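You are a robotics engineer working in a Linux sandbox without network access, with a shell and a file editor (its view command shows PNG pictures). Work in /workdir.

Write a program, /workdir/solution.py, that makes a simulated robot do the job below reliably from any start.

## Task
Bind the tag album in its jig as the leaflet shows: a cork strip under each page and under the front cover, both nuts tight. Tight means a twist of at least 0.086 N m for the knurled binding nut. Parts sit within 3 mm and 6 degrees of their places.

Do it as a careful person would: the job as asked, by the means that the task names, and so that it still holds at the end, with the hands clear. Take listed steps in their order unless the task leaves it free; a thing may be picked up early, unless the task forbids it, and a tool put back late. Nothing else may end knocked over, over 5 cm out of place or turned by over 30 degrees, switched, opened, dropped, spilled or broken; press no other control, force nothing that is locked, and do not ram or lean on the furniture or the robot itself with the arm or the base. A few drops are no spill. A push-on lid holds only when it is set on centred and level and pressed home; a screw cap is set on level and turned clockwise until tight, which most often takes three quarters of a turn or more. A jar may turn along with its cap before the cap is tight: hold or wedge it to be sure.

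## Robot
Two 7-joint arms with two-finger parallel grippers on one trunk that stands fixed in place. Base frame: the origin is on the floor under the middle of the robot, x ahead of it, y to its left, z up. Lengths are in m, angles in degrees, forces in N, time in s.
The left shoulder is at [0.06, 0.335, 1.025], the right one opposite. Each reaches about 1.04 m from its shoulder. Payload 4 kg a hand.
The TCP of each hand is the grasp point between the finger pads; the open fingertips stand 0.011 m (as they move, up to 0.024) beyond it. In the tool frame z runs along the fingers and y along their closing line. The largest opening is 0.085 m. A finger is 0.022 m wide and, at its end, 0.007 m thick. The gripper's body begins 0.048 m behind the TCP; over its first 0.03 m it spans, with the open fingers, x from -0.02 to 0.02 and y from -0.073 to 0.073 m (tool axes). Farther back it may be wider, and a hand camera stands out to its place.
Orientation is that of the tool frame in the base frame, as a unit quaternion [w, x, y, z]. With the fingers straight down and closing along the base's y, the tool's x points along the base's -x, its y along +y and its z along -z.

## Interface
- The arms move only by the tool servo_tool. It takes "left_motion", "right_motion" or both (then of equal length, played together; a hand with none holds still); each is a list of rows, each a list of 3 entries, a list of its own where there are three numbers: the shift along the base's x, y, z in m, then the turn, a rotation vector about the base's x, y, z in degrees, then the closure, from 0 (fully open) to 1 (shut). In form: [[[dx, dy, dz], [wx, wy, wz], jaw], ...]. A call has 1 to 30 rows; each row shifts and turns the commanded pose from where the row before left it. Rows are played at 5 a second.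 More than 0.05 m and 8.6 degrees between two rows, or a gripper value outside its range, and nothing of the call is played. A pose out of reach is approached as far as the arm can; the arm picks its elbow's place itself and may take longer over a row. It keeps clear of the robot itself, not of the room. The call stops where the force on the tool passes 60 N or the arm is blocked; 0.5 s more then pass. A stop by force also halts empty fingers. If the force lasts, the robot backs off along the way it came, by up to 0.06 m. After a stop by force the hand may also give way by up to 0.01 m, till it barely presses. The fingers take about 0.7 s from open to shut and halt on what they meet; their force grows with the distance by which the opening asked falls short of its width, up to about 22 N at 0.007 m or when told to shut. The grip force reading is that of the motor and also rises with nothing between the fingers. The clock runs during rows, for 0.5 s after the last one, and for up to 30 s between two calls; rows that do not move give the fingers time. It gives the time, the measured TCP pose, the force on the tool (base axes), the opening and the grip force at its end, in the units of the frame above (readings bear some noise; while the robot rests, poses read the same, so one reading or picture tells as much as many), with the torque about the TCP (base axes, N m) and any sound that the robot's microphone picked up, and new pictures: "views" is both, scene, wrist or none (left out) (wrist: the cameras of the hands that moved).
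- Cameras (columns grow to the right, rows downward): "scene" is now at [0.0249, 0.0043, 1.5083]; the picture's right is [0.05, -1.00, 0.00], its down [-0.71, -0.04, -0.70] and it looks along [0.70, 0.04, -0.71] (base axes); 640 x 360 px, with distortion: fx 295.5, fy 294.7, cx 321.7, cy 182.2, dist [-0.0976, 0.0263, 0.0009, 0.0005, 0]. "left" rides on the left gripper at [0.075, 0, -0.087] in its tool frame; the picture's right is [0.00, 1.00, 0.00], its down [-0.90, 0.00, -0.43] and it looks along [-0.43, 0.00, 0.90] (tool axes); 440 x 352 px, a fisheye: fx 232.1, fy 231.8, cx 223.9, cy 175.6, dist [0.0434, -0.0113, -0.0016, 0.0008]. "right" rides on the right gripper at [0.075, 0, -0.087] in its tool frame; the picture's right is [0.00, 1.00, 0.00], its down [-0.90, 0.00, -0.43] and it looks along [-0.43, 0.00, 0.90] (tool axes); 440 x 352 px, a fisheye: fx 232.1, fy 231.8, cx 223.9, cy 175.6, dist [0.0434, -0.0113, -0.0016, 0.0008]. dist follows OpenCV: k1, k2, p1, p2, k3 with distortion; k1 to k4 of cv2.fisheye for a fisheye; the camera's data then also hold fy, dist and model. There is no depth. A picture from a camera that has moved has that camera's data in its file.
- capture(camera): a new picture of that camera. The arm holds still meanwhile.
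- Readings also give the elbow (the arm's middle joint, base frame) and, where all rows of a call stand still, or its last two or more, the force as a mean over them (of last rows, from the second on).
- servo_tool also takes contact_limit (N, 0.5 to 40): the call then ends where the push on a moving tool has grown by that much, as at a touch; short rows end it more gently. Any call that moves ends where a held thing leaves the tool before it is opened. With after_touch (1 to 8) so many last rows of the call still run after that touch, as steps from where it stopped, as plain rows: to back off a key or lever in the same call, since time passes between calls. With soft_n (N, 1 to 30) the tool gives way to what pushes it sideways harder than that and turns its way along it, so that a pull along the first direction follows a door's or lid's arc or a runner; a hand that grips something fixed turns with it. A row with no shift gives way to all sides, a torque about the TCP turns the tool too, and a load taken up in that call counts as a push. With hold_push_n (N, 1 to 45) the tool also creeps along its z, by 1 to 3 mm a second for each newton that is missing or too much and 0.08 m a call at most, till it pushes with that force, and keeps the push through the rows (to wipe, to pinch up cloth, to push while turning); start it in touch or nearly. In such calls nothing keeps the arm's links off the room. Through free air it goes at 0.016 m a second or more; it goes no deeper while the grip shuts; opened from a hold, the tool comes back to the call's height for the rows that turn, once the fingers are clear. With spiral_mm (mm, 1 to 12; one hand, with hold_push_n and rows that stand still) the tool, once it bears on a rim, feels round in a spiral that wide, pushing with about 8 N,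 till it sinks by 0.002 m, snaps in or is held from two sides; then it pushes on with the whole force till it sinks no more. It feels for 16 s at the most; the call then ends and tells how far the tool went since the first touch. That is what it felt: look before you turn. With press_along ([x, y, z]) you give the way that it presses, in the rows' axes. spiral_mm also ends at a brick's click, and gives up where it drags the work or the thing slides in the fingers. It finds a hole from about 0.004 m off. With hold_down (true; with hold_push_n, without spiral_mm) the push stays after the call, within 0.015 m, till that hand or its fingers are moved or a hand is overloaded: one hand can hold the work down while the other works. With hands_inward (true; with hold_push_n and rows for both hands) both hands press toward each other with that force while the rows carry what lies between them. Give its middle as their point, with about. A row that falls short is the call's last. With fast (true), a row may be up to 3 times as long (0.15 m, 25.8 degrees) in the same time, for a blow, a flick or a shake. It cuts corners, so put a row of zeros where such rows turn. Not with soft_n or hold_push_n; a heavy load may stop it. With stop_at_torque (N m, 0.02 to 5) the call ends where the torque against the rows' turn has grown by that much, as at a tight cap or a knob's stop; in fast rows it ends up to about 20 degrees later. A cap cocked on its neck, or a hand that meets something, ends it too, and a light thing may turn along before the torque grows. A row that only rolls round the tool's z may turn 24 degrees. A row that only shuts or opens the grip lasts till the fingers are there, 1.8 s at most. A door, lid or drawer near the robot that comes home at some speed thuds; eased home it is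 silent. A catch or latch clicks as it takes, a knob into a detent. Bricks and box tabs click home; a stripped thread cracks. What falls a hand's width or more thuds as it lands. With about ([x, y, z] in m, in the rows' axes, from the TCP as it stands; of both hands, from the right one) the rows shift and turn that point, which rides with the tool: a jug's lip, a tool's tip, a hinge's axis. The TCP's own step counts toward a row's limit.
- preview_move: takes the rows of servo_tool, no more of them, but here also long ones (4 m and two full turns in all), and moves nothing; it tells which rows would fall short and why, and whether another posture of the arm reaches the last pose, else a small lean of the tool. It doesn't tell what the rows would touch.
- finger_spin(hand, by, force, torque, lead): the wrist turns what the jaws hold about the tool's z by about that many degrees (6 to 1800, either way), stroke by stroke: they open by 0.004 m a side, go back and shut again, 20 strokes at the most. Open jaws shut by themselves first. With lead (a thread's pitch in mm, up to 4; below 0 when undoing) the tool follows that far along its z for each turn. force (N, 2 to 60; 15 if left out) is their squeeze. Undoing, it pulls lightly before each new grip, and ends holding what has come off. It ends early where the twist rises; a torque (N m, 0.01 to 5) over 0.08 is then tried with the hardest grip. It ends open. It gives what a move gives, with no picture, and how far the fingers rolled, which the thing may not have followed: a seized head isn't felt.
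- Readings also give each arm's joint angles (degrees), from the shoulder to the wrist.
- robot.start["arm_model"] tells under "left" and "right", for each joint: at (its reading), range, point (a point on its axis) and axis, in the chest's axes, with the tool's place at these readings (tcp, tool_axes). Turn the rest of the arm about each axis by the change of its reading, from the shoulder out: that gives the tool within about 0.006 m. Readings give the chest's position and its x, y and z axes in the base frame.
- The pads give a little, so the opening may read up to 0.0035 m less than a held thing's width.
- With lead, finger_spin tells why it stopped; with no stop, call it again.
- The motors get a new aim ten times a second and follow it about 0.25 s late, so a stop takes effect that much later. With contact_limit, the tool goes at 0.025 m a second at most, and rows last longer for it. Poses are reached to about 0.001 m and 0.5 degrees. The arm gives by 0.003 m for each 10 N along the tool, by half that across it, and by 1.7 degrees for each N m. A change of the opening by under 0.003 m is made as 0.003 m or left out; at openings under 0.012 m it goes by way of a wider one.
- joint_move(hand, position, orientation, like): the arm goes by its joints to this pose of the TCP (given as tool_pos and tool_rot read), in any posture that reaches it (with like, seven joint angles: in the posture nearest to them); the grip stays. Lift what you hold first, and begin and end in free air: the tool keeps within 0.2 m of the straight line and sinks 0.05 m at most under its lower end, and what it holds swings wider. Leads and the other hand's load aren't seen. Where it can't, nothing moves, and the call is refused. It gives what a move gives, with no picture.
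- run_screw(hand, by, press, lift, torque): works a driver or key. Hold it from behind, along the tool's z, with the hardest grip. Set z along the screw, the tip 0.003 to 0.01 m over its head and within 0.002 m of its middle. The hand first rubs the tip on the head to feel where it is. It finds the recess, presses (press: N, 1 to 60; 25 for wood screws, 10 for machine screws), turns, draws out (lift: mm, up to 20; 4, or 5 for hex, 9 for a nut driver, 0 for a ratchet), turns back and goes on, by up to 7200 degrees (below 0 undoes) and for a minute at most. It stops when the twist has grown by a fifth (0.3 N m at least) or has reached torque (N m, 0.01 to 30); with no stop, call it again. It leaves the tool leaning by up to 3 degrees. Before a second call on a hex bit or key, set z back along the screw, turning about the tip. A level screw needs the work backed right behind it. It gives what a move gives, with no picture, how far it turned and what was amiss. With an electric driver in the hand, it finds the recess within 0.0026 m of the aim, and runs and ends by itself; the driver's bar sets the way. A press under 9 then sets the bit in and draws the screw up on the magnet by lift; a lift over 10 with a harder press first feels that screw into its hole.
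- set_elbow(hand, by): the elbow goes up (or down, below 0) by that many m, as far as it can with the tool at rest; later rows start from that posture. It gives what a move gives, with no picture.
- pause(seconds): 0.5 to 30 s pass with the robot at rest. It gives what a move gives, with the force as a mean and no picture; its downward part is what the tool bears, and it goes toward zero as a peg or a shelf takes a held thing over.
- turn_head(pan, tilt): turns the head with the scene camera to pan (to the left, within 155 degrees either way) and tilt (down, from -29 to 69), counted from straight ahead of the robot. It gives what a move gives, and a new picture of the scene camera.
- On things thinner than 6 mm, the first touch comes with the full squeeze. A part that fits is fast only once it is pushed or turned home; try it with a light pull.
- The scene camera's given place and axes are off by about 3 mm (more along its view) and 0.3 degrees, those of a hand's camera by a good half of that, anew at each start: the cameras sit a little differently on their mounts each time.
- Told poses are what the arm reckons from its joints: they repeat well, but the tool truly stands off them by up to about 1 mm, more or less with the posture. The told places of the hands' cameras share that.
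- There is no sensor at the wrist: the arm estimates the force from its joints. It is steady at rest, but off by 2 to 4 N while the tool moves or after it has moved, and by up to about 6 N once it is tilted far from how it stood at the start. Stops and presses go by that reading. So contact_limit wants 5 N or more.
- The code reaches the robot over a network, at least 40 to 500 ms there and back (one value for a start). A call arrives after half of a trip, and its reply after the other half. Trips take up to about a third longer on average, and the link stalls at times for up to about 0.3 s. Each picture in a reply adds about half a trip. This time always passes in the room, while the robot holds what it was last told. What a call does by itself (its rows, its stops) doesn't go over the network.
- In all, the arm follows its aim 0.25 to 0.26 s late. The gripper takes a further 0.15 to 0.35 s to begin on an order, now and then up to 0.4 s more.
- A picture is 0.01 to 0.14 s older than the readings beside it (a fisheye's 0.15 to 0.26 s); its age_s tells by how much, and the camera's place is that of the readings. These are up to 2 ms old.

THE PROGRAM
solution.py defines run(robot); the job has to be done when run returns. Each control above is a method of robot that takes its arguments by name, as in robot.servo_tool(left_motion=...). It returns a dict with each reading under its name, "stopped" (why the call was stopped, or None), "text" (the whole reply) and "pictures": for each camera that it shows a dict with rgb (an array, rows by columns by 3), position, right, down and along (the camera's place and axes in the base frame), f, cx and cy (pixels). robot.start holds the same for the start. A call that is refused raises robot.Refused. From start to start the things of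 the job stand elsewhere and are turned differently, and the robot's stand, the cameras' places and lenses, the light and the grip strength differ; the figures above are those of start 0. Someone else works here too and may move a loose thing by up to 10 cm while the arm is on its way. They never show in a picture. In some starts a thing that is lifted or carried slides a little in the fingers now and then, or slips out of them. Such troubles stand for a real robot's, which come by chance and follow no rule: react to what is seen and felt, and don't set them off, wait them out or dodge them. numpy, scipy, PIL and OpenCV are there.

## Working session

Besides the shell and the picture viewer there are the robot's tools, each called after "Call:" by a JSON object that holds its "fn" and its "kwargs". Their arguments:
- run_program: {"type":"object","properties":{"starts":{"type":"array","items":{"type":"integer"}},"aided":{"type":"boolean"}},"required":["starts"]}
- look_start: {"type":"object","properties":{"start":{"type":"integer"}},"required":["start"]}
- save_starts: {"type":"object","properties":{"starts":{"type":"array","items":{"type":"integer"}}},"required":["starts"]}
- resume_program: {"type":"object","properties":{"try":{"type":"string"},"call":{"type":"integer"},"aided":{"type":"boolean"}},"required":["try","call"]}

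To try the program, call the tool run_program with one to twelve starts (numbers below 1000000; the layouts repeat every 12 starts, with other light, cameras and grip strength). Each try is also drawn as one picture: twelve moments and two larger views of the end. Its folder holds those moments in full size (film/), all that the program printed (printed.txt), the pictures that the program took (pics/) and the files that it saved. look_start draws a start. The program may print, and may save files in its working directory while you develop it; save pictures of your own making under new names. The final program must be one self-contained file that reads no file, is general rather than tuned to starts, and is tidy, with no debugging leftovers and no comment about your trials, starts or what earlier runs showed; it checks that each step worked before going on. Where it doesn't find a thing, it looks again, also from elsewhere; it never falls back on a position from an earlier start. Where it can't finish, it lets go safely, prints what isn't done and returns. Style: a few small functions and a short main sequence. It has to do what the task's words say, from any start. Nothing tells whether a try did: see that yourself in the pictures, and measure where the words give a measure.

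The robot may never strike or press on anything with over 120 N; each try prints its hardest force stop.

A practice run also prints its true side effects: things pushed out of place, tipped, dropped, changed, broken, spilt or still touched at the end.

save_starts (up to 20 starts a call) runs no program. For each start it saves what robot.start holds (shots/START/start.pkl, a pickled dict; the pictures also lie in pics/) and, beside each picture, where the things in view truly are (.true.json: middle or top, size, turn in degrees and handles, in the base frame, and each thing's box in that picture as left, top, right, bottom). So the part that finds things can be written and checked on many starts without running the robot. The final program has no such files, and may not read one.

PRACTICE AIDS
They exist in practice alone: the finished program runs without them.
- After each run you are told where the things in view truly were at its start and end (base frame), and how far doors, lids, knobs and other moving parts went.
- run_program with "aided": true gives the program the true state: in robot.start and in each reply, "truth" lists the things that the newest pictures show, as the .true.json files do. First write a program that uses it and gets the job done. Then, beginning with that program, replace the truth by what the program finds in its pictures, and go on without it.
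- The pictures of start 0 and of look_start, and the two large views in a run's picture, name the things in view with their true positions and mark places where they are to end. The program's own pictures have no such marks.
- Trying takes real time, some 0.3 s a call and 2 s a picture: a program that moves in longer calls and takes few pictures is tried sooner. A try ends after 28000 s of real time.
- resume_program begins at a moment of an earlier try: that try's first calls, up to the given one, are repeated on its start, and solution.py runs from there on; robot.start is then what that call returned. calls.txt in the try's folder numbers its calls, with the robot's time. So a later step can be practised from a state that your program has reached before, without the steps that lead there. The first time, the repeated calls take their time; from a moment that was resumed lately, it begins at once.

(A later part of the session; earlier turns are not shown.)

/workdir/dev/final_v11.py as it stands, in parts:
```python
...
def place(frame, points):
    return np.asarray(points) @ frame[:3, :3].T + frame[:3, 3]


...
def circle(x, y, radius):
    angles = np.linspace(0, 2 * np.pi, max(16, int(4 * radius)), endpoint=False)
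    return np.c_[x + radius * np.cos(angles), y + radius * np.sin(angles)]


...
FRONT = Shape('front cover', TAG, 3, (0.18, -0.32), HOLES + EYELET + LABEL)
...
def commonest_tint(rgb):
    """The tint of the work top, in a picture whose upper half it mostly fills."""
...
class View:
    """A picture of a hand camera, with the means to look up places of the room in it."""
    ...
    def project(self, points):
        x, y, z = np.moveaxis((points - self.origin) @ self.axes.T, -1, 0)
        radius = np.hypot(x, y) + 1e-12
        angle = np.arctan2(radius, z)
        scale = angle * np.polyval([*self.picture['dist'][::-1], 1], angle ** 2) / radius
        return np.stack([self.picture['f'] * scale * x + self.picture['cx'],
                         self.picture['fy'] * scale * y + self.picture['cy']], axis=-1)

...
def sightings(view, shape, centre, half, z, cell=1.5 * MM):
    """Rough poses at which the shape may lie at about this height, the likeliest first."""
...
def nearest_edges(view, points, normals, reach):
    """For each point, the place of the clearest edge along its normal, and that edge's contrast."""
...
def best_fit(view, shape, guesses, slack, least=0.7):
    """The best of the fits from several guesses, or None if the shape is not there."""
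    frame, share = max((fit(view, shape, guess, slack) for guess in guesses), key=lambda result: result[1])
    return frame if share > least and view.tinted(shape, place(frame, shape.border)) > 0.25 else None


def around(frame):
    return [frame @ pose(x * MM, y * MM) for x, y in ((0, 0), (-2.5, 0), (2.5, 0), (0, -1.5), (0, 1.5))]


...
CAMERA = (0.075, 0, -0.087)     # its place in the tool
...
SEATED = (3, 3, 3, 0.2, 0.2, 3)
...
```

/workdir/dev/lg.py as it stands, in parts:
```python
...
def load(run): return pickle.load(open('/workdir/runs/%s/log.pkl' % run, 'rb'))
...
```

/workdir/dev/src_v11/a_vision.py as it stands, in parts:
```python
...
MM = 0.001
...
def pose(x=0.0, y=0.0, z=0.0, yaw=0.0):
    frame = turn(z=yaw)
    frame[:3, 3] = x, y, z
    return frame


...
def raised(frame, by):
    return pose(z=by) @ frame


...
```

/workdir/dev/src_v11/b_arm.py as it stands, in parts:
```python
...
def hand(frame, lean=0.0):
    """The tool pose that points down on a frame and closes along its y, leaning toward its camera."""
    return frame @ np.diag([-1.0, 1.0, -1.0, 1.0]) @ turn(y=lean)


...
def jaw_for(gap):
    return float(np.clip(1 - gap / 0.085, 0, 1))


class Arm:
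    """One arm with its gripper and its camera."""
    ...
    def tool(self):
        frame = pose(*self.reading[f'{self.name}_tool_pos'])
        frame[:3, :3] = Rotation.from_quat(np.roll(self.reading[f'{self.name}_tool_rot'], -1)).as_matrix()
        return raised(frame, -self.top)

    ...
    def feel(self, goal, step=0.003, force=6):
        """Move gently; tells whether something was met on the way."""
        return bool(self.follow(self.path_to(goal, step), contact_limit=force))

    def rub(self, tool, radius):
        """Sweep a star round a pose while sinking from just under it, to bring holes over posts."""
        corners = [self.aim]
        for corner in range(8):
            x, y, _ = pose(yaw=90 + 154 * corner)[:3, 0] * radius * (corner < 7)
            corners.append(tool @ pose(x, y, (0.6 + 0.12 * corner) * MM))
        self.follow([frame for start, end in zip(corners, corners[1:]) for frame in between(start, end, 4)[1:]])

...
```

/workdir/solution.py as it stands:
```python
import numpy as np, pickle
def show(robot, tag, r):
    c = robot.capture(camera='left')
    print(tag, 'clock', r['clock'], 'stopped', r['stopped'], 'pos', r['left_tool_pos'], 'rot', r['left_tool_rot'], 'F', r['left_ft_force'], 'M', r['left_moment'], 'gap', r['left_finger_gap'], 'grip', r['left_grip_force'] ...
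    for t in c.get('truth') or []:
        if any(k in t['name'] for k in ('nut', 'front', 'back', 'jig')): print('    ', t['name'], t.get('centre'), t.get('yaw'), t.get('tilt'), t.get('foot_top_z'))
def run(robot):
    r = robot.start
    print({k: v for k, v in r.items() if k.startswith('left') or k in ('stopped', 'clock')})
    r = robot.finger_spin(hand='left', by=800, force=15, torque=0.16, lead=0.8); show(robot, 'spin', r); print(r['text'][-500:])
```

```bash
cd /workdir; ls runs/038_start44/film; grep -h "work_down.*goal 50.5" runs/0[12][0-9]_*/trace.txt runs/03*/trace.txt | awk '{print $5}' | sort -n | python3 -c "
import sys,numpy as np
a=np.array([float(x) for x in sys.stdin]); print(len(a), np.percentile(a,[0,5,25,50,75,90,95,99,100]).round(2)); print(a[-12:])"; grep -l "does not go onto the post\b" runs/*/trace.txt; python3 - <<'E'
import pickle,glob,numpy as np
rows=[]
for p in sorted(glob.glob('/workdir/runs/02[6-9]_*/log.pkl')+glob.glob('/workdir/runs/03*/log.pkl')):
    log=pickle.load(open(p,'rb')); last=-9
    for i,(n,k,r) in enumerate(log):
        if n=='finger_spin':
            if i-last>3:
                h=k['hand']; b=log[i-1][2]
                rows.append((p.split('/')[-2],i,h,b[h+'_joint angles'],r[h+'_joint angles'],b[h+'_tool_pos'],np.round((np.array(r[h+'_tool_pos'])-b[h+'_tool_pos'])*1000,1), r.get('strokes')))
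            last=i
for h in ('left','right'):
    print(h)
    for r in [r for r in rows if r[2]==h and r[7] and r[7]>1][:40]: print(r[0],r[1],r[3],r[4][2:4],r[5][:2],r[6],r[7])
E
```

```text
00_568s.png
01_568s.png
02_568s.png
03_623s.png
04_623s.png
05_623s.png
06_623s.png
07_623s.png
08_623s.png
09_623s.png
10_623s.png
11_623s.png
75 [47.3  48.67 49.   49.1  49.2  49.3  49.3  49.48 49.7 ]
[49.2 49.2 49.2 49.3 49.3 49.3 49.3 49.3 49.3 49.3 49.4 49.7]
left
026_start25 377 [20.3, 62.3, -22.2, 37.1, 19.6, 82.9, 57.2] [-27.6, 39.7] [0.6664, 0.0276] [ 0.1 -0.1 -1.6] 6
026_start25 440 [22.6, 61.2, -13.7, 38.6, 12.3, 80.9, 58.9] [-16.0, 38.2] [0.666, 0.0272] [0.2 0.4 0.1] 2
026_start26 385 [20.4, 63.4, -24.9, 35.3, 22.4, 83.8, 55.6] [-25.8, 36.0] [0.6693, 0.022] [-0.6  1.1 -0.1] 6
026_start26 446 [23.2, 62.2, -12.9, 36.1, 11.5, 82.4, 60.1] [-15.8, 35.8] [0.6681, 0.0232] [ 0.  -0.4  0.3] 2
026_start27 385 [22.9, 65.9, -16.9, 27.6, 15.4, 87.2, 59.6] [-22.1, 26.3] [0.6834, 0.0194] [ 0.3  0.  -1.6] 6
026_start27 446 [23.6, 65.5, -12.7, 28.6, 11.2, 86.2, 61.3] [-13.5, 28.0] [0.6827, 0.0188] [0.3 0.  0.2] 2
026_start28 704 [22.4, 63.9, -20.7, 33.5, 18.6, 84.5, 56.9] [-25.5, 36.0] [0.6675, 0.0132] [-1.3  0.4 -0.9] 6
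026_start28 774 [23.7, 62.6, -13.8, 35.5, 12.0, 82.3, 59.6] [-15.4, 35.0] [0.6664, 0.0127] [-0.2  0.4  0.1] 2
026_start29 338 [22.0, 63.6, -22.4, 34.1, 20.0, 84.5, 55.7] [-26.6, 34.9] [0.6656, 0.0129] [-0.2  0.7 -0.6] 6
026_start29 399 [24.2, 62.8, -13.4, 34.9, 12.0, 83.2, 58.6] [-14.2, 34.6] [0.6646, 0.0114] [0.4 0.1 0.2] 2
026_start30 389 [21.8, 65.8, -21.3, 28.7, 19.2, 87.1, 57.5] [-21.9, 28.0] [0.6811, 0.0205] [-0.4 -0.1 -0.7] 6
026_start30 450 [23.7, 65.2, -12.4, 29.4, 11.2, 86.0, 59.8] [-13.7, 28.9] [0.6803, 0.0205] [0.9 0.2 0.2] 2
028_start31 424 [21.4, 63.0, -22.1, 35.4, 19.5, 83.9, 55.2] [-25.8, 36.7] [0.6642, 0.0174] [-0.4 -0.5 -1.2] 6
028_start31 494 [24.1, 61.6, -11.5, 37.3, 10.3, 81.4, 58.4] [-12.4, 37.1] [0.664, 0.0167] [ 0.6 -0.8  0.3] 2
028_start32 381 [23.7, 65.6, -12.5, 27.5, 11.4, 87.2, 60.7] [-20.8, 28.3] [0.6836, 0.0198] [-0.9 -0.6 -1.5] 6
028_start32 486 [24.0, 65.8, -12.0, 27.9, 10.8, 86.6, 61.0] [-13.3, 26.4] [0.6829, 0.0181] [ 0.  -0.4  0. ] 2
028_start33 430 [21.5, 61.9, -17.8, 37.1, 15.7, 82.6, 58.1] [-26.7, 39.2] [0.6661, 0.0275] [-1.   0.2 -1.5] 6
028_start33 491 [22.6, 61.5, -13.9, 38.2, 12.5, 81.3, 60.2] [-16.8, 38.5] [0.6655, 0.0272] [-0.2 -0.5  0.3] 2
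028_start34 378 [22.3, 65.8, -19.3, 28.4, 17.6, 87.3, 58.8] [-22.1, 29.2] [0.6809, 0.0208] [ 0.3  0.2 -0.9] 6
028_start34 439 [24.0, 65.8, -11.1, 27.8, 10.0, 87.3, 61.0] [-14.4, 28.3] [0.6808, 0.0208] [0.7 0.4 0.1] 2
028_start35 370 [23.1, 61.5, -24.8, 39.7, 21.9, 82.0, 51.7] [-29.0, 42.5] [0.6397, -0.0082] [ 0.3  1.2 -1.3] 6
028_start35 431 [26.0, 60.5, -14.1, 40.0, 12.2, 80.8, 55.2] [-16.7, 40.7] [0.6391, -0.0087] [ 0.3  0.3 -0.3] 2
028_start36 364 [19.6, 61.3, -23.4, 39.7, 20.5, 81.7, 56.6] [-28.4, 39.8] [0.6613, 0.0306] [ 0.4 -0.5 -0.8] 6
028_start36 425 [22.3, 60.1, -13.1, 40.9, 11.2, 79.7, 60.0] [-13.8, 40.4] [0.6611, 0.0303] [0.8 0.  0.7] 2
028_start37 377 [20.4, 62.0, -22.5, 37.7, 20.0, 82.5, 57.0] [-27.6, 39.1] [0.665, 0.026] [-1.1 -0.8 -1.2] 6
028_start37 438 [22.7, 61.5, -13.9, 38.1, 12.1, 81.5, 59.2] [-16.8, 38.5] [0.6642, 0.0252] [0.2 0.  0. ] 2
028_start38 435 [21.9, 62.3, -18.1, 36.1, 16.1, 83.1, 57.8] [-26.1, 36.4] [0.6665, 0.0233] [-1.2  0.8 -1.4] 6
028_start38 505 [23.0, 62.2, -13.6, 36.3, 12.1, 82.7, 59.3] [-16.7, 36.7] [0.6661, 0.0238] [0.1 0.4 0.1] 2
028_start39 474 [23.7, 65.4, -12.1, 28.5, 11.0, 86.7, 61.3] [-20.9, 28.0] [0.6816, 0.0218] [ 0.4  0.4 -0.5] 6
028_start39 544 [23.7, 65.2, -11.4, 29.4, 10.3, 85.8, 61.4] [-14.8, 29.7] [0.6812, 0.0212] [0.5 0.5 0.1] 2
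028_start40 374 [21.5, 63.3, -21.3, 34.5, 18.9, 84.3, 56.5] [-25.7, 35.7] [0.6681, 0.0205] [-0.4  0.9 -1.4] 6
028_start40 435 [23.4, 62.3, -12.7, 35.9, 11.3, 82.3, 59.2] [-13.5, 35.6] [0.6688, 0.0204] [ 0.   0.1 -0.1] 2
028_start41 367 [22.7, 63.3, -20.5, 34.4, 18.2, 84.3, 55.5] [-25.3, 35.6] [0.6619, 0.0094] [ 0.5  0.3 -1.2] 6
028_start41 428 [24.6, 62.1, -12.9, 36.4, 11.6, 82.2, 58.0] [-13.5, 36.3] [0.661, 0.009] [1.2 0.3 0.4] 2
028_start42 542 [24.4, 64.3, -7.6, 30.5, 6.9, 85.4, 60.8] [-20.9, 30.7] [0.68, 0.0233] [ 0.8 -0.7 -0.5] 6
028_start42 612 [23.2, 64.4, -12.6, 31.1, 11.1, 84.9, 59.9] [-13.8, 30.3] [0.6798, 0.0224] [ 1.  -0.5  0.3] 2
029_start0 521 [22.7, 62.0, -15.8, 36.5, 14.1, 82.7, 58.0] [-25.5, 38.1] [0.6651, 0.0213] [-0.5 -0.3 -0.8] 6
029_start0 591 [23.7, 61.8, -11.9, 37.0, 10.5, 81.9, 60.0] [-12.4, 37.2] [0.6647, 0.0205] [-0.1  0.2  0.1] 2
029_start11 760 [30.0, 61.1, -4.9, 37.4, 4.6, 81.6, 56.1] [-22.6, 39.6] [0.639, -0.024] [-0.3  0.4 -0.4] 6
029_start11 870 [27.8, 61.2, -12.9, 38.3, 11.6, 80.9, 53.4] [-13.6, 37.8] [0.6381, -0.0248] [ 0.5  0.  -0.4] 2
right
026_start25 418 [23.1, 58.5, -4.2, 42.5, 3.8, 79.0, 63.7] [1.2, 43.7] [0.6668, -0.0527] [-0.7 -1.  -1.8] 6
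026_start26 424 [25.4, 57.7, 5.1, 44.1, -4.6, 78.3, 67.6] [3.5, 44.5] [0.6669, -0.061] [-0.1  0.7 -0.6] 6
026_start27 424 [21.6, 61.7, -6.2, 35.7, 5.4, 83.2, 64.9] [1.4, 36.8] [0.6833, -0.0598] [-0.3 -1.4 -1.5] 6
026_start28 752 [20.5, 57.0, -8.0, 46.5, 6.9, 76.6, 62.9] [0.3, 46.8] [0.6643, -0.069] [-0.1  1.5 -1.2] 6
026_start29 377 [20.2, 57.3, -9.5, 45.7, 8.4, 77.4, 62.9] [1.1, 45.6] [0.665, -0.0677] [-0.1  0.1 -0.5] 6
026_start30 428 [22.0, 60.9, -5.1, 37.4, 4.5, 81.8, 65.2] [1.5, 38.4] [0.6817, -0.059] [-0.3 -1.3 -2.3] 6
028_start31 472 [22.5, 57.4, -3.8, 44.8, 3.4, 77.8, 64.9] [1.9, 43.6] [0.6655, -0.0634] [ 0.3  0.2 -1.4] 6
028_start32 464 [19.7, 61.6, -12.8, 36.9, 11.2, 82.4, 62.4] [-0.6, 35.7] [0.6828, -0.0616] [ 0.7  0.2 -2.3] 6
028_start33 469 [24.4, 57.4, 0.1, 44.5, -0.1, 77.9, 64.3] [2.5, 44.6] [0.6632, -0.0548] [-0.4  0.4 -2.1] 6
028_start34 417 [21.5, 61.0, -6.9, 37.2, 6.0, 82.0, 64.3] [1.4, 37.0] [0.6814, -0.0592] [-0.5  0.  -1.8] 6
028_start35 409 [18.7, 52.3, -9.4, 56.3, 7.8, 71.8, 63.8] [0.2, 56.8] [0.6409, -0.0875] [-0.8 -0.1 -1.6] 6
028_start36 403 [24.4, 58.0, -1.1, 43.4, 1.0, 78.7, 64.7] [2.5, 43.2] [0.6624, -0.0497] [-0.9  0.1 -0.4] 6
028_start37 416 [22.8, 57.9, -4.5, 43.8, 3.8, 78.3, 63.6] [1.6, 43.4] [0.6644, -0.0554] [-0.5  0.1 -0.9] 6
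028_start38 483 [22.1, 58.0, -6.3, 43.8, 5.4, 78.3, 63.3] [1.0, 44.1] [0.6654, -0.057] [-1.1 -0.5 -0.9] 6
028_start39 522 [21.1, 60.7, -8.1, 38.2, 7.3, 81.1, 63.3] [1.1, 36.8] [0.6819, -0.0605] [ 0.1  0.7 -0.7] 6
028_start40 413 [22.0, 58.5, -5.7, 42.8, 5.2, 79.0, 64.0] [1.4, 44.1] [0.6686, -0.061] [-0.1  0.7 -1.4] 6
028_start41 406 [18.4, 56.8, -13.5, 47.4, 11.6, 76.7, 62.1] [-0.6, 48.7] [0.6615, -0.0716] [-0.9  0.3 -1.4] 6
028_start42 590 [21.2, 61.3, -8.3, 37.2, 7.2, 82.0, 64.0] [0.6, 37.6] [0.681, -0.0577] [-0.7  0.7 -1.9] 6
029_start0 569 [21.3, 58.2, -8.1, 43.4, 7.3, 78.6, 63.3] [1.2, 43.3] [0.6671, -0.06] [-1.  -0.6 -0.7] 6
029_start11 848 [15.4, 51.5, -13.1, 58.9, 11.0, 70.4, 63.1] [-0.8, 58.4] [0.6402, -0.1063] [ 0.1  0.7 -1.3] 6
029_start2 774 [21.5, 58.0, -8.3, 44.2, 7.3, 78.0, 62.4] [1.2, 43.3] [0.6646, -0.0572] [ 0.  -0.5 -0.2] 6
029_start3 901 [17.4, 62.5, -22.8, 36.9, 20.4, 82.9, 58.3] [-2.6, 36.7] [0.682, -0.0583] [-0.7  0.7 -1.3] 6
029_start6 677 [19.7, 62.1, -13.2, 36.2, 11.8, 82.8, 62.2] [-0.3, 38.3] [0.6835, -0.0606] [-0.3  0.5 -1. ] 6
029_start7 1072 [18.4, 59.0, -16.0, 43.4, 13.7, 79.0, 60.2] [-1.7, 44.5] [0.6683, -0.0634] [-0.4 -1.  -1.4] 6
029_start8 729 [19.5, 62.2, -14.0, 35.8, 12.6, 83.1, 62.0] [-0.1, 35.8] [0.6847, -0.0614] [-0.2 -1.  -1.6] 6
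029_start9 715 [26.1, 57.6, 3.6, 44.1, -3.0, 78.3, 65.9] [4.2, 44.1] [0.6615, -0.0497] [-0.2  0.3 -1.2] 6
030_start10 717 [19.5, 60.8, -13.4, 38.8, 11.9, 80.8, 61.6] [-1.0, 39.9] [0.6811, -0.0609] [-0.3  0.6 -2. ] 6
030_start11 747 [15.8, 52.2, -13.3, 57.1, 11.1, 71.9, 61.9] [-0.9, 56.7] [0.6426, -0.1021] [-0.3  0.5 -0.4] 6
030_start3 695 [19.0, 62.1, -17.1, 36.3, 15.2, 82.8, 61.0] [-1.3, 36.8] [0.6826, -0.0572] [ 0.2  0.  -1.5] 6
030_start4 588 [21.9, 58.2, -5.8, 43.6, 5.3, 78.3, 64.6] [1.8, 44.0] [0.6687, -0.0626] [ 0.1  0.7 -0.7] 6
030_start5 945 [21.7, 53.9, -2.1, 52.0, 1.8, 74.2, 66.6] [1.9, 51.2] [0.6522, -0.0837] [-0.7 -0.9 -2.3] 6
033_start7 843 [19.9, 58.6, -12.0, 43.4, 10.5, 78.7, 61.5] [-0.5, 44.0] [0.6682, -0.0612] [-1.3 -1.3 -1.4] 6
```

```bash
cd /workdir && cat > dev/probe_head.py <<'E'
import numpy as np
def show(robot, tag, r, cap=True):
    print(tag, r['clock'], 'st', (r['stopped'] or '')[:30], 'pos', r['left_tool_pos'], 'rot', r['left_tool_rot'], 'F', r['left_ft_force'], 'gap', r['left_finger_gap'], 'J', r['left_joint angles'], r['left_elbow'][2], r.get('strokes'))
    if not cap: return
    c = robot.capture(camera='left')
    for t in c.get('truth') or []:
        if any(k in t['name'] for k in ('nut', 'back')) and t['centre'][1] > -0.1: print('    ', t['name'][:7], t.get('centre'), t.get('yaw'), t.get('tilt'), t.get('foot_top_z'))
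E
cat dev/probe_head.py - > solution.py <<'E'
def run(robot):
    r = robot.pause(seconds=0.8)
    r = robot.finger_spin(hand='left', by=800, force=15, torque=0.16, lead=0.8); show(robot, 'spin', r)
E
```

```text
(no output)
```

Call:
{"fn": "resume_program", "kwargs": {"try": "036_start44", "call": 365, "aided": true}}

```text
start 44: the program ran to its end; ended at 642 s after 3 calls; force stops 0; side effects: album jig was pushed out of place; picture: runs/039_start44/film.png
truly, at the start (base frame, m): cork strip middle [0.715, -0.172, 0.812], turned 38.0 degrees; green page middle [0.741, 0.318, 0.814], turned -180.0 degrees; cork strip middle [0.742, -0.207, 0.812], turned 38.0 degrees; pink page middle [0.742, 0.148, 0.814], turned -180.0 degrees; cork strip middle [0.77, -0.243, 0.812], turned 38.0 degrees; brown front cover middle [0.742, 0.233, 0.811], turned -180.0 degrees; knurled binding nut middle [0.664, -0.001, 0.806], turned 61.0 degrees; knurled binding nut middle [0.667, -0.053, 0.806], turned -16.0 degrees; strip rest middle [0.742, -0.207, 0.805], turned -52.0 degrees; sheet of pink paper middle [0.52, -0.63, 0.76], its own corners [[0.416, -0.555, 0.76], [0.424, -0.715, 0.76], [0.624, -0.705, 0.76], [0.616, -0.545, 0.76]], 100% lying open
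truly, at the end (base frame, m): cork strip middle [0.716, -0.012, 0.823], turned 142.0 degrees; green page middle [0.695, -0.022, 0.829], turned -38.0 degrees; cork strip middle [0.715, -0.013, 0.831], turned 142.0 degrees; pink page middle [0.696, -0.022, 0.837], turned -38.0 degrees; cork strip middle [0.715, -0.013, 0.839], turned 142.0 degrees; brown front cover middle [0.696, -0.022, 0.843], turned -38.0 degrees; knurled binding nut middle [0.684, 0.012, 0.855], turned -93.0 degrees; knurled binding nut middle [0.667, -0.129, 0.806], turned -17.0 degrees; blue back cover middle [0.695, -0.022, 0.835], turned -38.0 degrees; binding jig middle [0.667, -0.014, 0.811], turned -91.0 degrees; album leaflet middle [0.929, -0.008, 0.94], turned -92.0 degrees; strip rest middle [0.742, -0.207, 0.805], turned -52.0 degrees; page rest middle [0.742, 0.233, 0.805], turned -90.0 degrees; sheet of pink paper middle [0.52, -0.63, 0.76], its own corners [[0.416, -0.555, 0.76], [0.424, -0.715, 0.76], [0.624, -0.705, 0.76], [0.616, -0.545, 0.76]], 100% lying open; middle left small parts cabinet drawer middle [0.875, -0.605, 0.897], slid to 0.0 (shut 0.0, open 0.125); top left small parts cabinet drawer middle [0.875, -0.605, 0.994], slid to 0.0 (shut 0.0, open 0.125)
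truly, parts that move: middle left small parts cabinet drawer slides from 0 (shut) to 125 (open) mm: 0 at the start, 0 to 0 on the way, 0 at the end; top left small parts cabinet drawer slides from 0 (shut) to 125 (open) mm: 0 at the start, 0 to 0 on the way, 0 at the end
spin 641.9 st  pos [0.6839, 0.0124, 0.8748] rot [0.003, 0.997, 0.079, 0.001] F [1.4, 1.1, 0.4] gap 0.0297 J [31.6, 66.2, 24.0, 26.7, -22.2, 88.8, -30.1] 1.192 6
     knurled [0.684, 0.012, 0.855] -93.0 0 [0.848, 0.861]
     blue ba [0.695, -0.022, 0.835] -38.0 0 [0.817, 0.852]
```

```bash
cd /workdir; cat dev/probe_head.py - > solution.py <<'E'
def run(robot):
    jaw = 1 - 0.012 / 0.085
    r = robot.servo_tool(left_motion=[[[0, 0, 0.012], [0, 0, 0], jaw]]); show(robot, 'up', r, False)
    r = robot.set_elbow(hand='left', by=0.3); show(robot, 'elbow', r); print(r['text'][-200:])
    r = robot.set_elbow(hand='left', by=0.3); show(robot, 'elbow', r, False)
    r = robot.servo_tool(left_motion=[[[0, 0, -0.006], [0, 0, 0], jaw]] * 2); show(robot, 'down', r, False)
    r = robot.servo_tool(left_motion=[[[0, 0, -0.0014], [0, 0, 0], jaw]] * 8, contact_limit=5); show(robot, 'feel', r)
    r = robot.finger_spin(hand='left', by=800, force=15, torque=0.16, lead=0.8); show(robot, 'spin', r)
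E
```

```text
(no output)
```

Call:
{"fn": "resume_program", "kwargs": {"try": "036_start44", "call": 364, "aided": true}}

```text
start 44: the program ran to its end; ended at 638 s after 9 calls; force stops 0; side effects: album jig was pushed out of place; picture: runs/040_start44/film.png
truly, at the start (base frame, m): cork strip middle [0.715, -0.172, 0.812], turned 38.0 degrees; green page middle [0.741, 0.318, 0.814], turned -180.0 degrees; cork strip middle [0.742, -0.207, 0.812], turned 38.0 degrees; pink page middle [0.742, 0.148, 0.814], turned -180.0 degrees; cork strip middle [0.77, -0.243, 0.812], turned 38.0 degrees; brown front cover middle [0.742, 0.233, 0.811], turned -180.0 degrees; knurled binding nut middle [0.664, -0.001, 0.806], turned 61.0 degrees; knurled binding nut middle [0.667, -0.053, 0.806], turned -16.0 degrees; strip rest middle [0.742, -0.207, 0.805], turned -52.0 degrees; sheet of pink paper middle [0.52, -0.63, 0.76], its own corners [[0.416, -0.555, 0.76], [0.424, -0.715, 0.76], [0.624, -0.705, 0.76], [0.616, -0.545, 0.76]], 100% lying open
truly, at the end (base frame, m): cork strip middle [0.683, -0.026, 0.823], turned 89.0 degrees; green page middle [0.663, -0.015, 0.829], turned -91.0 degrees; cork strip middle [0.683, -0.026, 0.831], turned 88.0 degrees; pink page middle [0.663, -0.016, 0.837], turned -91.0 degrees; cork strip middle [0.683, -0.026, 0.839], turned 89.0 degrees; brown front cover middle [0.663, -0.016, 0.843], turned -91.0 degrees; knurled binding nut middle [0.684, 0.014, 0.854], turned -95.0 degrees; knurled binding nut middle [0.667, -0.129, 0.806], turned -17.0 degrees; blue back cover middle [0.663, -0.016, 0.835], turned -91.0 degrees; binding jig middle [0.664, -0.016, 0.811], turned -91.0 degrees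; album leaflet middle [0.929, -0.008, 0.94], turned -92.0 degrees; page rest middle [0.742, 0.233, 0.805], turned -90.0 degrees; strip rest middle [0.742, -0.207, 0.805], turned -52.0 degrees; sheet of pink paper middle [0.52, -0.63, 0.76], its own corners [[0.416, -0.555, 0.76], [0.424, -0.715, 0.76], [0.624, -0.705, 0.76], [0.616, -0.545, 0.76]], 100% lying open; middle left small parts cabinet drawer middle [0.875, -0.605, 0.897], slid to 0.0 (shut 0.0, open 0.125); top left small parts cabinet drawer middle [0.875, -0.605, 0.994], slid to 0.0 (shut 0.0, open 0.125)
truly, parts that move: middle left small parts cabinet drawer slides from 0 (shut) to 125 (open) mm: 0 at the start, 0 to 0 on the way, 0 at the end; top left small parts cabinet drawer slides from 0 (shut) to 125 (open) mm: 0 at the start, 0 to 0 on the way, 0 at the end
up 570.5 st  pos [0.684, 0.0124, 0.895] rot [0.001, -0.703, 0.711, 0.002] F [1.4, 1.3, -0.7] gap 0.0191 J [37.7, 73.7, 86.1, 22.3, -80.0, 103.7, 75.8] 1.1371 None
elbow 573.9 st  pos [0.6838, 0.012, 0.8955] rot [0.001, -0.703, 0.711, 0.001] F [0.2, -0.1, -0.7] gap 0.0191 J [29.2, 66.6, 13.7, 21.1, -12.4, 92.9, 66.3] 1.1909 None
     knurled [0.684, 0.013, 0.875] -15.0 0 [0.869, 0.882]
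     blue ba [0.663, -0.016, 0.835] -91.0 0 [0.817, 0.852]
2, 85.8, -13.2, 64.5, -12.0]
right_elbow: [0.2799, -0.2689, 1.3781]
chest position: [0.0001, 0.0002, 1.0249]
chest axes: [[1.0, 0.0, 0.0], [0.0, 1.0, 0.0], [0.0, 0.0, 1.0]]
head pan, tilt: [1.1, 43.7]
elbow 575.0 st  pos [0.6837, 0.012, 0.8951] rot [0.001, -0.703, 0.711, 0.001] F [0.2, -0.1, -0.7] gap 0.0191 J [29.2, 66.6, 13.7, 21.1, -12.5, 92.9, 66.3] 1.1909 None
down 576.0 st  pos [0.6838, 0.0119, 0.8836] rot [0.001, -0.703, 0.711, 0.002] F [-0.4, 1.2, 1.1] gap 0.0191 J [29.4, 66.6, 13.6, 23.2, -12.4, 90.9, 66.6] 1.19 None
feel 578.5 st stopped in row 8 (left hand):  pos [0.6845, 0.0119, 0.8762] rot [0.001, -0.703, 0.711, 0.001] F [0.8, 1.4, 2.2] gap 0.0191 J [29.4, 66.7, 13.5, 24.4, -12.3, 89.5, 66.7] 1.19 None
     knurled [0.685, 0.013, 0.856] -15.0 0 [0.849, 0.862]
     blue ba [0.664, -0.016, 0.835] -91.0 0 [0.817, 0.852]
spin 637.8 st  pos [0.6836, 0.0133, 0.8745] rot [0.002, -0.08, 0.997, -0.002] F [1.0, -0.6, 0.4] gap 0.0297 J [24.3, 66.4, -12.7, 26.4, 11.6, 87.5, 140.9] 1.1949 6
     knurled [0.684, 0.014, 0.854] -95.0 0 [0.847, 0.86]
     blue ba [0.663, -0.016, 0.835] -91.0 0 [0.817, 0.852]
```

```bash
cd /workdir; cat dev/probe_head.py - > solution.py <<'E'
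def run(robot):
    jaw = 1 - 0.012 / 0.085
    show(robot, 'start', robot.start)
    r = robot.servo_tool(left_motion=[[[0, 0, -0.001], [0, 0, 0], jaw]] * 8, contact_limit=5); show(robot, 'feel', r)
    r = robot.servo_tool(left_motion=[[[0, 0, 0.0015], [0, 0, 0], jaw]]); show(robot, 'up', r, False)
    r = robot.servo_tool(left_motion=[[[0.001, 0, 0], [0, 0, 0], jaw]] * 5); show(robot, 'side', r)
    r = robot.finger_spin(hand='left', by=200, force=15, torque=0.16, lead=0.8); show(robot, 'spin', r)
E
python3 - <<'E'
import json,numpy as np
for run,ids in (('036_start53',(393,400,404,416)),('036_start44',(387,394,406)),('036_start47',())):
    for i in ids:
        j=json.load(open('/workdir/runs/%s/pics/%d_left.json'%(run,i))); print(run,i,j['position'],j['along'])
E
```

```text
036_start53 393 [0.662, -0.0638, 0.9714] [-0.0022, 0.4328, -0.9014]
036_start53 400 [0.7432, 0.0418, 0.9779] [-0.3047, 0.3028, -0.903]
036_start53 404 [0.728, 0.0278, 0.9779] [-0.2149, 0.3722, -0.903]
036_start53 416 [0.6622, -0.0632, 0.9833] [0.0023, 0.4332, -0.9013]
036_start44 387 [0.6833, -0.0619, 0.9709] [0.0092, 0.43, -0.9028]
036_start44 394 [0.7263, 0.0862, 0.9778] [-0.4105, 0.1154, -0.9045]
036_start44 406 [0.6818, -0.0617, 0.9844] [0.0054, 0.4319, -0.9019]
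```

Call:
{"fn": "resume_program", "kwargs": {"try": "036_start53", "call": 374, "aided": true}}

```text
start 53: the program ran to its end; ended at 596 s after 8 calls; force stops 0; side effects: none; picture: runs/041_start53/film.png
truly, at the start (base frame, m): cork strip middle [0.629, -0.18, 0.812], turned 20.0 degrees; green page middle [0.616, 0.321, 0.814], turned 178.0 degrees; cork strip middle [0.644, -0.222, 0.812], turned 20.0 degrees; pink page middle [0.611, 0.151, 0.814], turned 178.0 degrees; cork strip middle [0.66, -0.265, 0.812], turned 20.0 degrees; brown front cover middle [0.614, 0.236, 0.811], turned 178.0 degrees; knurled binding nut middle [0.69, 0.091, 0.806], turned 22.0 degrees; knurled binding nut middle [0.576, -0.092, 0.806], turned -78.0 degrees; page rest middle [0.614, 0.236, 0.805], turned -92.0 degrees; blue back cover middle [0.675, -0.04, 0.835], turned -90.0 degrees; binding jig middle [0.675, -0.04, 0.811], turned -90.0 degrees; strip rest middle [0.644, -0.222, 0.805], turned -70.0 degrees; album leaflet middle [0.822, -0.06, 0.94], turned -88.0 degrees
truly, at the end (base frame, m): cork strip middle [0.662, -0.031, 0.823], turned 90.0 degrees; green page middle [0.642, -0.021, 0.829], turned -90.0 degrees; cork strip middle [0.662, -0.03, 0.831], turned 90.0 degrees; pink page middle [0.642, -0.02, 0.837], turned -90.0 degrees; cork strip middle [0.662, -0.03, 0.839], turned 90.0 degrees; brown front cover middle [0.642, -0.02, 0.843], turned -90.0 degrees; knurled binding nut middle [0.662, 0.148, 0.81], turned -53.0 degrees; knurled binding nut middle [0.558, -0.116, 0.806], turned -77.0 degrees; blue back cover middle [0.642, -0.021, 0.835], turned -90.0 degrees; binding jig middle [0.642, -0.021, 0.811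], turned -90.0 degrees; album leaflet middle [0.822, -0.06, 0.94], turned -88.0 degrees; strip rest middle [0.644, -0.222, 0.805], turned -70.0 degrees; page rest middle [0.614, 0.236, 0.805], turned -92.0 degrees; middle left small parts cabinet drawer middle [0.775, -0.655, 0.897], slid to 0.0 (shut 0.0, open 0.125); top left small parts cabinet drawer middle [0.775, -0.655, 0.994], slid to 0.0 (shut 0.0, open 0.125); bottom left small parts cabinet drawer middle [0.775, -0.655, 0.8], slid to 0.0 (shut 0.0, open 0.125)
truly, parts that move: middle left small parts cabinet drawer slides from 0 (shut) to 125 (open) mm: 0 at the start, 0 to 0 on the way, 0 at the end; bottom left small parts cabinet drawer slides from 0 (shut) to 125 (open) mm: 0 at the start, 0 to 0 on the way, 0 at the end; right low cupboard door turns from 0 (shut) to 108 (open) degrees: 0 at the start, 0 to 0 on the way, 0 at the end; left low cupboard door turns from 0 (shut) to 108 (open) degrees: 0 at the start, 0 to 0 on the way, 0 at the end; top left small parts cabinet drawer slides from 0 (shut) to 125 (open) mm: 0 at the start, 0 to 0 on the way, 0 at the end
start 571.0 st stopped in row 7 (left hand):  pos [0.662, 0.0125, 0.8793] rot [0.001, -0.706, 0.708, 0.001] F [0.6, 0.2, 1.2] gap 0.0196 J [22.3, 62.7, -21.0, 35.3, 18.7, 84.0, 55.8] 1.2199 None
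     knurled [0.662, 0.011, 0.859] -8.0 0 [0.852, 0.865]
     blue ba [0.642, -0.021, 0.835] -90.0 0 [0.817, 0.852]
feel 572.8 st stopped in row 5 (left hand):  pos [0.6621, 0.0125, 0.8793] rot [0.001, -0.706, 0.708, 0.001] F [0.2, 0.1, 1.7] gap 0.0196 J [22.3, 62.7, -20.9, 35.3, 18.7, 84.0, 55.8] 1.2199 None
     knurled [0.662, 0.011, 0.859] -8.0 0 [0.852, 0.865]
     blue ba [0.642, -0.021, 0.835] -90.0 0 [0.817, 0.852]
up 573.7 st  pos [0.6621, 0.0123, 0.88] rot [0.0, -0.706, 0.708, 0.0] F [0.3, -0.4, 0.8] gap 0.0196 J [22.4, 62.7, -20.9, 35.2, 18.7, 84.1, 55.8] 1.2199 None
side 575.3 st  pos [0.6668, 0.0123, 0.8803] rot [0.001, -0.706, 0.708, 0.001] F [-0.2, -0.1, 0.2] gap 0.0196 J [22.6, 63.7, -20.8, 32.9, 18.7, 85.3, 56.4] 1.2131 None
     knurled [0.667, 0.011, 0.86] -8.0 0 [0.853, 0.866]
     blue ba [0.642, -0.021, 0.835] -90.0 0 [0.817, 0.852]
spin 596.2 st the grip shut on nothing pos [0.6669, 0.0131, 0.8771] rot [0.0, 0.996, -0.088, 0.0] F [0.6, 0.0, 0.3] gap 0.0 J [25.9, 62.4, -6.2, 34.0, 5.5, 83.7, -19.3] 1.2201 2
     knurled [0.662, 0.148, 0.81] -53.0 90 [0.797, 0.822]
     blue ba [0.642, -0.021, 0.835] -90.0 0 [0.817, 0.852]
```

```bash
cd /workdir; (cat src/a_vision.py src/b_arm.py dev/probe_head.py; cat <<'E'
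def run(robot):
    arm = Arm(robot, 'left'); arm.jaw = jaw_for(0.012)
    base = hand(pose(0.662, 0.0125, 0, 90))
    print(np.round(arm.tool, 4)); print(np.round(base, 4))
    held = 0.0268
    tool_at = lambda z: raised(base, z + held)
    z = arm.tool[2, 3] - held
    for radius in (1.5, 2, 2.5, 3):
        arm.rub(tool_at(z), radius * MM); show(robot, 'rub', arm.reading)
        arm.feel(tool_at(0.045), step=1.5 * MM, force=5); z = arm.tool[2, 3] - held
        show(robot, 'feel %.1f' % (z / MM), arm.reading, radius == 3)
E
) > solution.py; python3 -c "
import solution as S, numpy as np
from scipy.spatial.transform import Rotation as R
print(np.round(R.from_quat([-0.706,0.708,0.001,0.001]).as_matrix(),2)); print(np.round(S.hand(S.pose(0,0,0,90)),2))"
```

```text
[[-0. -1.  0.]
 [-1.  0.  0.]
 [-0.  0. -1.]]
[[-0. -1.  0.  0.]
 [-1.  0.  0.  0.]
 [ 0.  0. -1.  0.]
 [ 0.  0.  0.  1.]]
```

Call:
{"fn": "resume_program", "kwargs": {"try": "036_start53", "call": 374, "aided": true}}

```text
start 53: the program ran to its end; ended at 599 s after 13 calls; force stops 0; side effects: album nut0 is still touched; picture: runs/042_start53/film.png
truly, at the start (base frame, m): cork strip middle [0.629, -0.18, 0.812], turned 20.0 degrees; green page middle [0.616, 0.321, 0.814], turned 178.0 degrees; cork strip middle [0.644, -0.222, 0.812], turned 20.0 degrees; pink page middle [0.611, 0.151, 0.814], turned 178.0 degrees; cork strip middle [0.66, -0.265, 0.812], turned 20.0 degrees; brown front cover middle [0.614, 0.236, 0.811], turned 178.0 degrees; knurled binding nut middle [0.69, 0.091, 0.806], turned 22.0 degrees; knurled binding nut middle [0.576, -0.092, 0.806], turned -78.0 degrees; page rest middle [0.614, 0.236, 0.805], turned -92.0 degrees; blue back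 cover middle [0.675, -0.04, 0.835], turned -90.0 degrees; binding jig middle [0.675, -0.04, 0.811], turned -90.0 degrees; strip rest middle [0.644, -0.222, 0.805], turned -70.0 degrees; album leaflet middle [0.822, -0.06, 0.94], turned -88.0 degrees
truly, at the end (base frame, m): cork strip middle [0.662, -0.028, 0.823], turned 91.0 degrees; green page middle [0.642, -0.019, 0.83], turned -89.0 degrees; cork strip middle [0.662, -0.028, 0.831], turned 91.0 degrees; pink page middle [0.642, -0.018, 0.838], turned -89.0 degrees; cork strip middle [0.662, -0.028, 0.839], turned 91.0 degrees; brown front cover middle [0.642, -0.018, 0.843], turned -89.0 degrees; knurled binding nut middle [0.661, 0.012, 0.856], turned -11.0 degrees; knurled binding nut middle [0.558, -0.116, 0.806], turned -77.0 degrees; blue back cover middle [0.642, -0.019, 0.835], turned -89.0 degrees; binding jig middle [0.641, -0.019, 0.811], turned -89.0 degrees; album leaflet middle [0.822, -0.06, 0.94], turned -88.0 degrees; strip rest middle [0.644, -0.222, 0.805], turned -70.0 degrees; page rest middle [0.614, 0.236, 0.805], turned -92.0 degrees; middle left small parts cabinet drawer middle [0.775, -0.655, 0.897], slid to 0.0 (shut 0.0, open 0.125); top left small parts cabinet drawer middle [0.775, -0.655, 0.994], slid to 0.0 (shut 0.0, open 0.125); bottom left small parts cabinet drawer middle [0.775, -0.655, 0.8], slid to 0.0 (shut 0.0, open 0.125)
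truly, parts that move: middle left small parts cabinet drawer slides from 0 (shut) to 125 (open) mm: 0 at the start, 0 to 0 on the way, 0 at the end; top left small parts cabinet drawer slides from 0 (shut) to 125 (open) mm: 0 at the start, 0 to 0 on the way, 0 at the end; bottom left small parts cabinet drawer slides from 0 (shut) to 125 (open) mm: 0 at the start, 0 to 0 on the way, 0 at the end
[[-0.0028 -1.      0.      0.662 ]
 [-1.      0.0028  0.0028  0.0125]
 [-0.0028  0.     -1.      0.0793]
 [ 0.      0.      0.      1.    ]]
[[-0.     -1.      0.      0.662 ]
 [-1.      0.      0.      0.0125]
 [ 0.      0.     -1.      0.    ]
 [ 0.      0.      0.      1.    ]]
rub 576.4 st  pos [0.6629, 0.012, 0.8791] rot [0.0, 0.71, -0.705, 0.0] F [-1.0, -0.4, 4.2] gap 0.0196 J [22.4, 62.9, -20.9, 34.9, 18.6, 84.1, 55.4] 1.2189 None
     knurled [0.663, 0.011, 0.859] -8.0 0 [0.852, 0.865]
     blue ba [0.642, -0.021, 0.835] -90.0 0 [0.817, 0.852]
feel 52.3 578.3 st stopped in row 5 (left hand):  pos [0.6626, 0.0122, 0.8791] rot [-0.001, 0.709, -0.705, 0.002] F [-1.2, -1.3, 2.5] gap 0.0196 J [22.2, 62.5, -20.8, 35.8, 18.5, 83.4, 55.3] 1.221 None
rub 583.7 st  pos [0.6616, 0.0119, 0.8776] rot [-0.002, -0.706, 0.708, -0.001] F [1.0, -3.0, -0.3] gap 0.0196 J [22.1, 62.7, -21.0, 35.7, 18.3, 83.6, 55.8] 1.2201 None
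     knurled [0.661, 0.011, 0.857] -9.0 2 [0.85, 0.864]
     blue ba [0.641, -0.02, 0.838] -90.0 2 [0.818, 0.858]
feel 49.3 585.6 st stopped in row 4 (left hand):  pos [0.6617, 0.0107, 0.8761] rot [-0.002, -0.706, 0.708, 0.0] F [1.0, -2.9, 1.3] gap 0.0196 J [22.3, 63.0, -20.9, 35.3, 18.3, 83.7, 55.9] 1.2181 None
rub 590.9 st  pos [0.6615, 0.0126, 0.8762] rot [-0.003, -0.706, 0.708, -0.001] F [-0.2, -2.7, 1.1] gap 0.0196 J [22.1, 62.7, -20.9, 36.0, 18.2, 83.3, 56.0] 1.22 None
     knurled [0.661, 0.012, 0.856] -10.0 0 [0.849, 0.862]
     blue ba [0.641, -0.019, 0.835] -89.0 0 [0.817, 0.853]
feel 49.2 592.2 st  pos [0.6616, 0.0125, 0.876] rot [-0.003, -0.706, 0.708, -0.001] F [-2.3, -1.9, 5.5] gap 0.0196 J [22.1, 62.8, -20.9, 35.7, 18.2, 83.5, 56.1] 1.219 None
rub 597.5 st  pos [0.6618, 0.0127, 0.876] rot [0.0, -0.706, 0.708, 0.0] F [-0.5, -2.9, 2.8] gap 0.0196 J [22.3, 62.7, -20.5, 35.9, 18.3, 83.3, 55.9] 1.2199 None
     knurled [0.662, 0.012, 0.856] -11.0 0 [0.849, 0.862]
     blue ba [0.642, -0.019, 0.835] -89.0 0 [0.817, 0.853]
feel 49.2 598.7 st  pos [0.6617, 0.0127, 0.876] rot [0.001, -0.706, 0.708, -0.001] F [-1.3, -2.4, 6.4] gap 0.0196 J [22.3, 62.6, -20.5, 36.1, 18.3, 83.1, 55.8] 1.2199 None
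     knurled [0.661, 0.012, 0.856] -11.0 0 [0.849, 0.862]
     blue ba [0.642, -0.019, 0.835] -89.0 0 [0.817, 0.852]
```

```bash
cd /workdir; cat > dev/t27.py <<'E'
import sys, json, glob; sys.path.insert(0,'/workdir/dev')
import numpy as np, cv2
from final_v11 import *
def view(run,i,gap):
    j=json.load(open('runs/%s/pics/%03d_left.json'%(run,i))); j['rgb']=cv2.imread('runs/%s/pics/%03d_left.png'%(run,i))[...,::-1].copy()
    M=np.array([j['right'],j['down'],j['along']]).T @ np.array([[0,1,0],[-.9015,0,-.4328],[-.4328,0,.9015]])
    t=np.eye(4); t[:3,:3]=M; t[:3,3]=np.array(j['position'])-M@CAMERA-[0,0,.8]
    return View(j,np.array(j['position'])-[0,0,.8],t,gap,commonest_tint(cv2.imread('runs/%s/pics/008_left.png'%run)[...,::-1]))
ims=[]
for run,i in (('036_start53',416),('036_start44',406)):
    v=view(run,i,0.0195); nut=v.tool@pose(z=0.0268)@np.diag([-1.,1,-1,1])
    normals = np.array([pose(yaw=yaw)[:3, 0] for yaw in range(140, 221, 10)]) @ v.tool[:3, :3].T
    top=raised(nut,0.0125)[:3,3]; rim=top+normals*9.6*MM
    e,c=nearest_edges(v,rim,normals,5*MM); print(run, v.tool[:3,3].round(4), (((e-rim)*normals).sum(1)/MM).round(1), c.round(2))
    f=best_fit(v,FRONT,[g for n in sightings(v,FRONT,v.tool[:2,3]-[.02,.03],(.02,.02),.0415) for g in around(n)],SEATED); print(place(f,[-.03,.02,0]).round(4))
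    im=cv2.resize(v.picture['rgb'],None,fx=8,fy=8,interpolation=cv2.INTER_CUBIC)
    for pts,col in ((rim,(255,0,0)),(e,(0,0,255))):
        for u,w in v.project(pts): cv2.circle(im,(int((u+.5)*8),int((w+.5)*8)),2,col,-1)
    ims.append(im[170*8:260*8,180*8:270*8])
cv2.imwrite('/tmp/a.png',np.hstack(ims)[...,::-1])
E
python3 dev/t27.py
```

```text
036_start53 [0.6625 0.0118 0.0963] [-1.1 -1.3 -1.2 -0.9 -1.  -0.8 -0.5 -0.5 -0.3] [0.51 0.54 0.53 0.52 0.52 0.52 0.49 0.49 0.51]
[0.6633 0.0114 0.0418]
036_start44 [0.6827 0.0132 0.0973] [1.1 1.3 1.3 1.3 1.1 1.  0.7 0.5 0. ] [0.71 0.67 0.62 0.67 0.66 0.64 0.71 0.74 0.75]
[0.6836 0.0135 0.0424]
```

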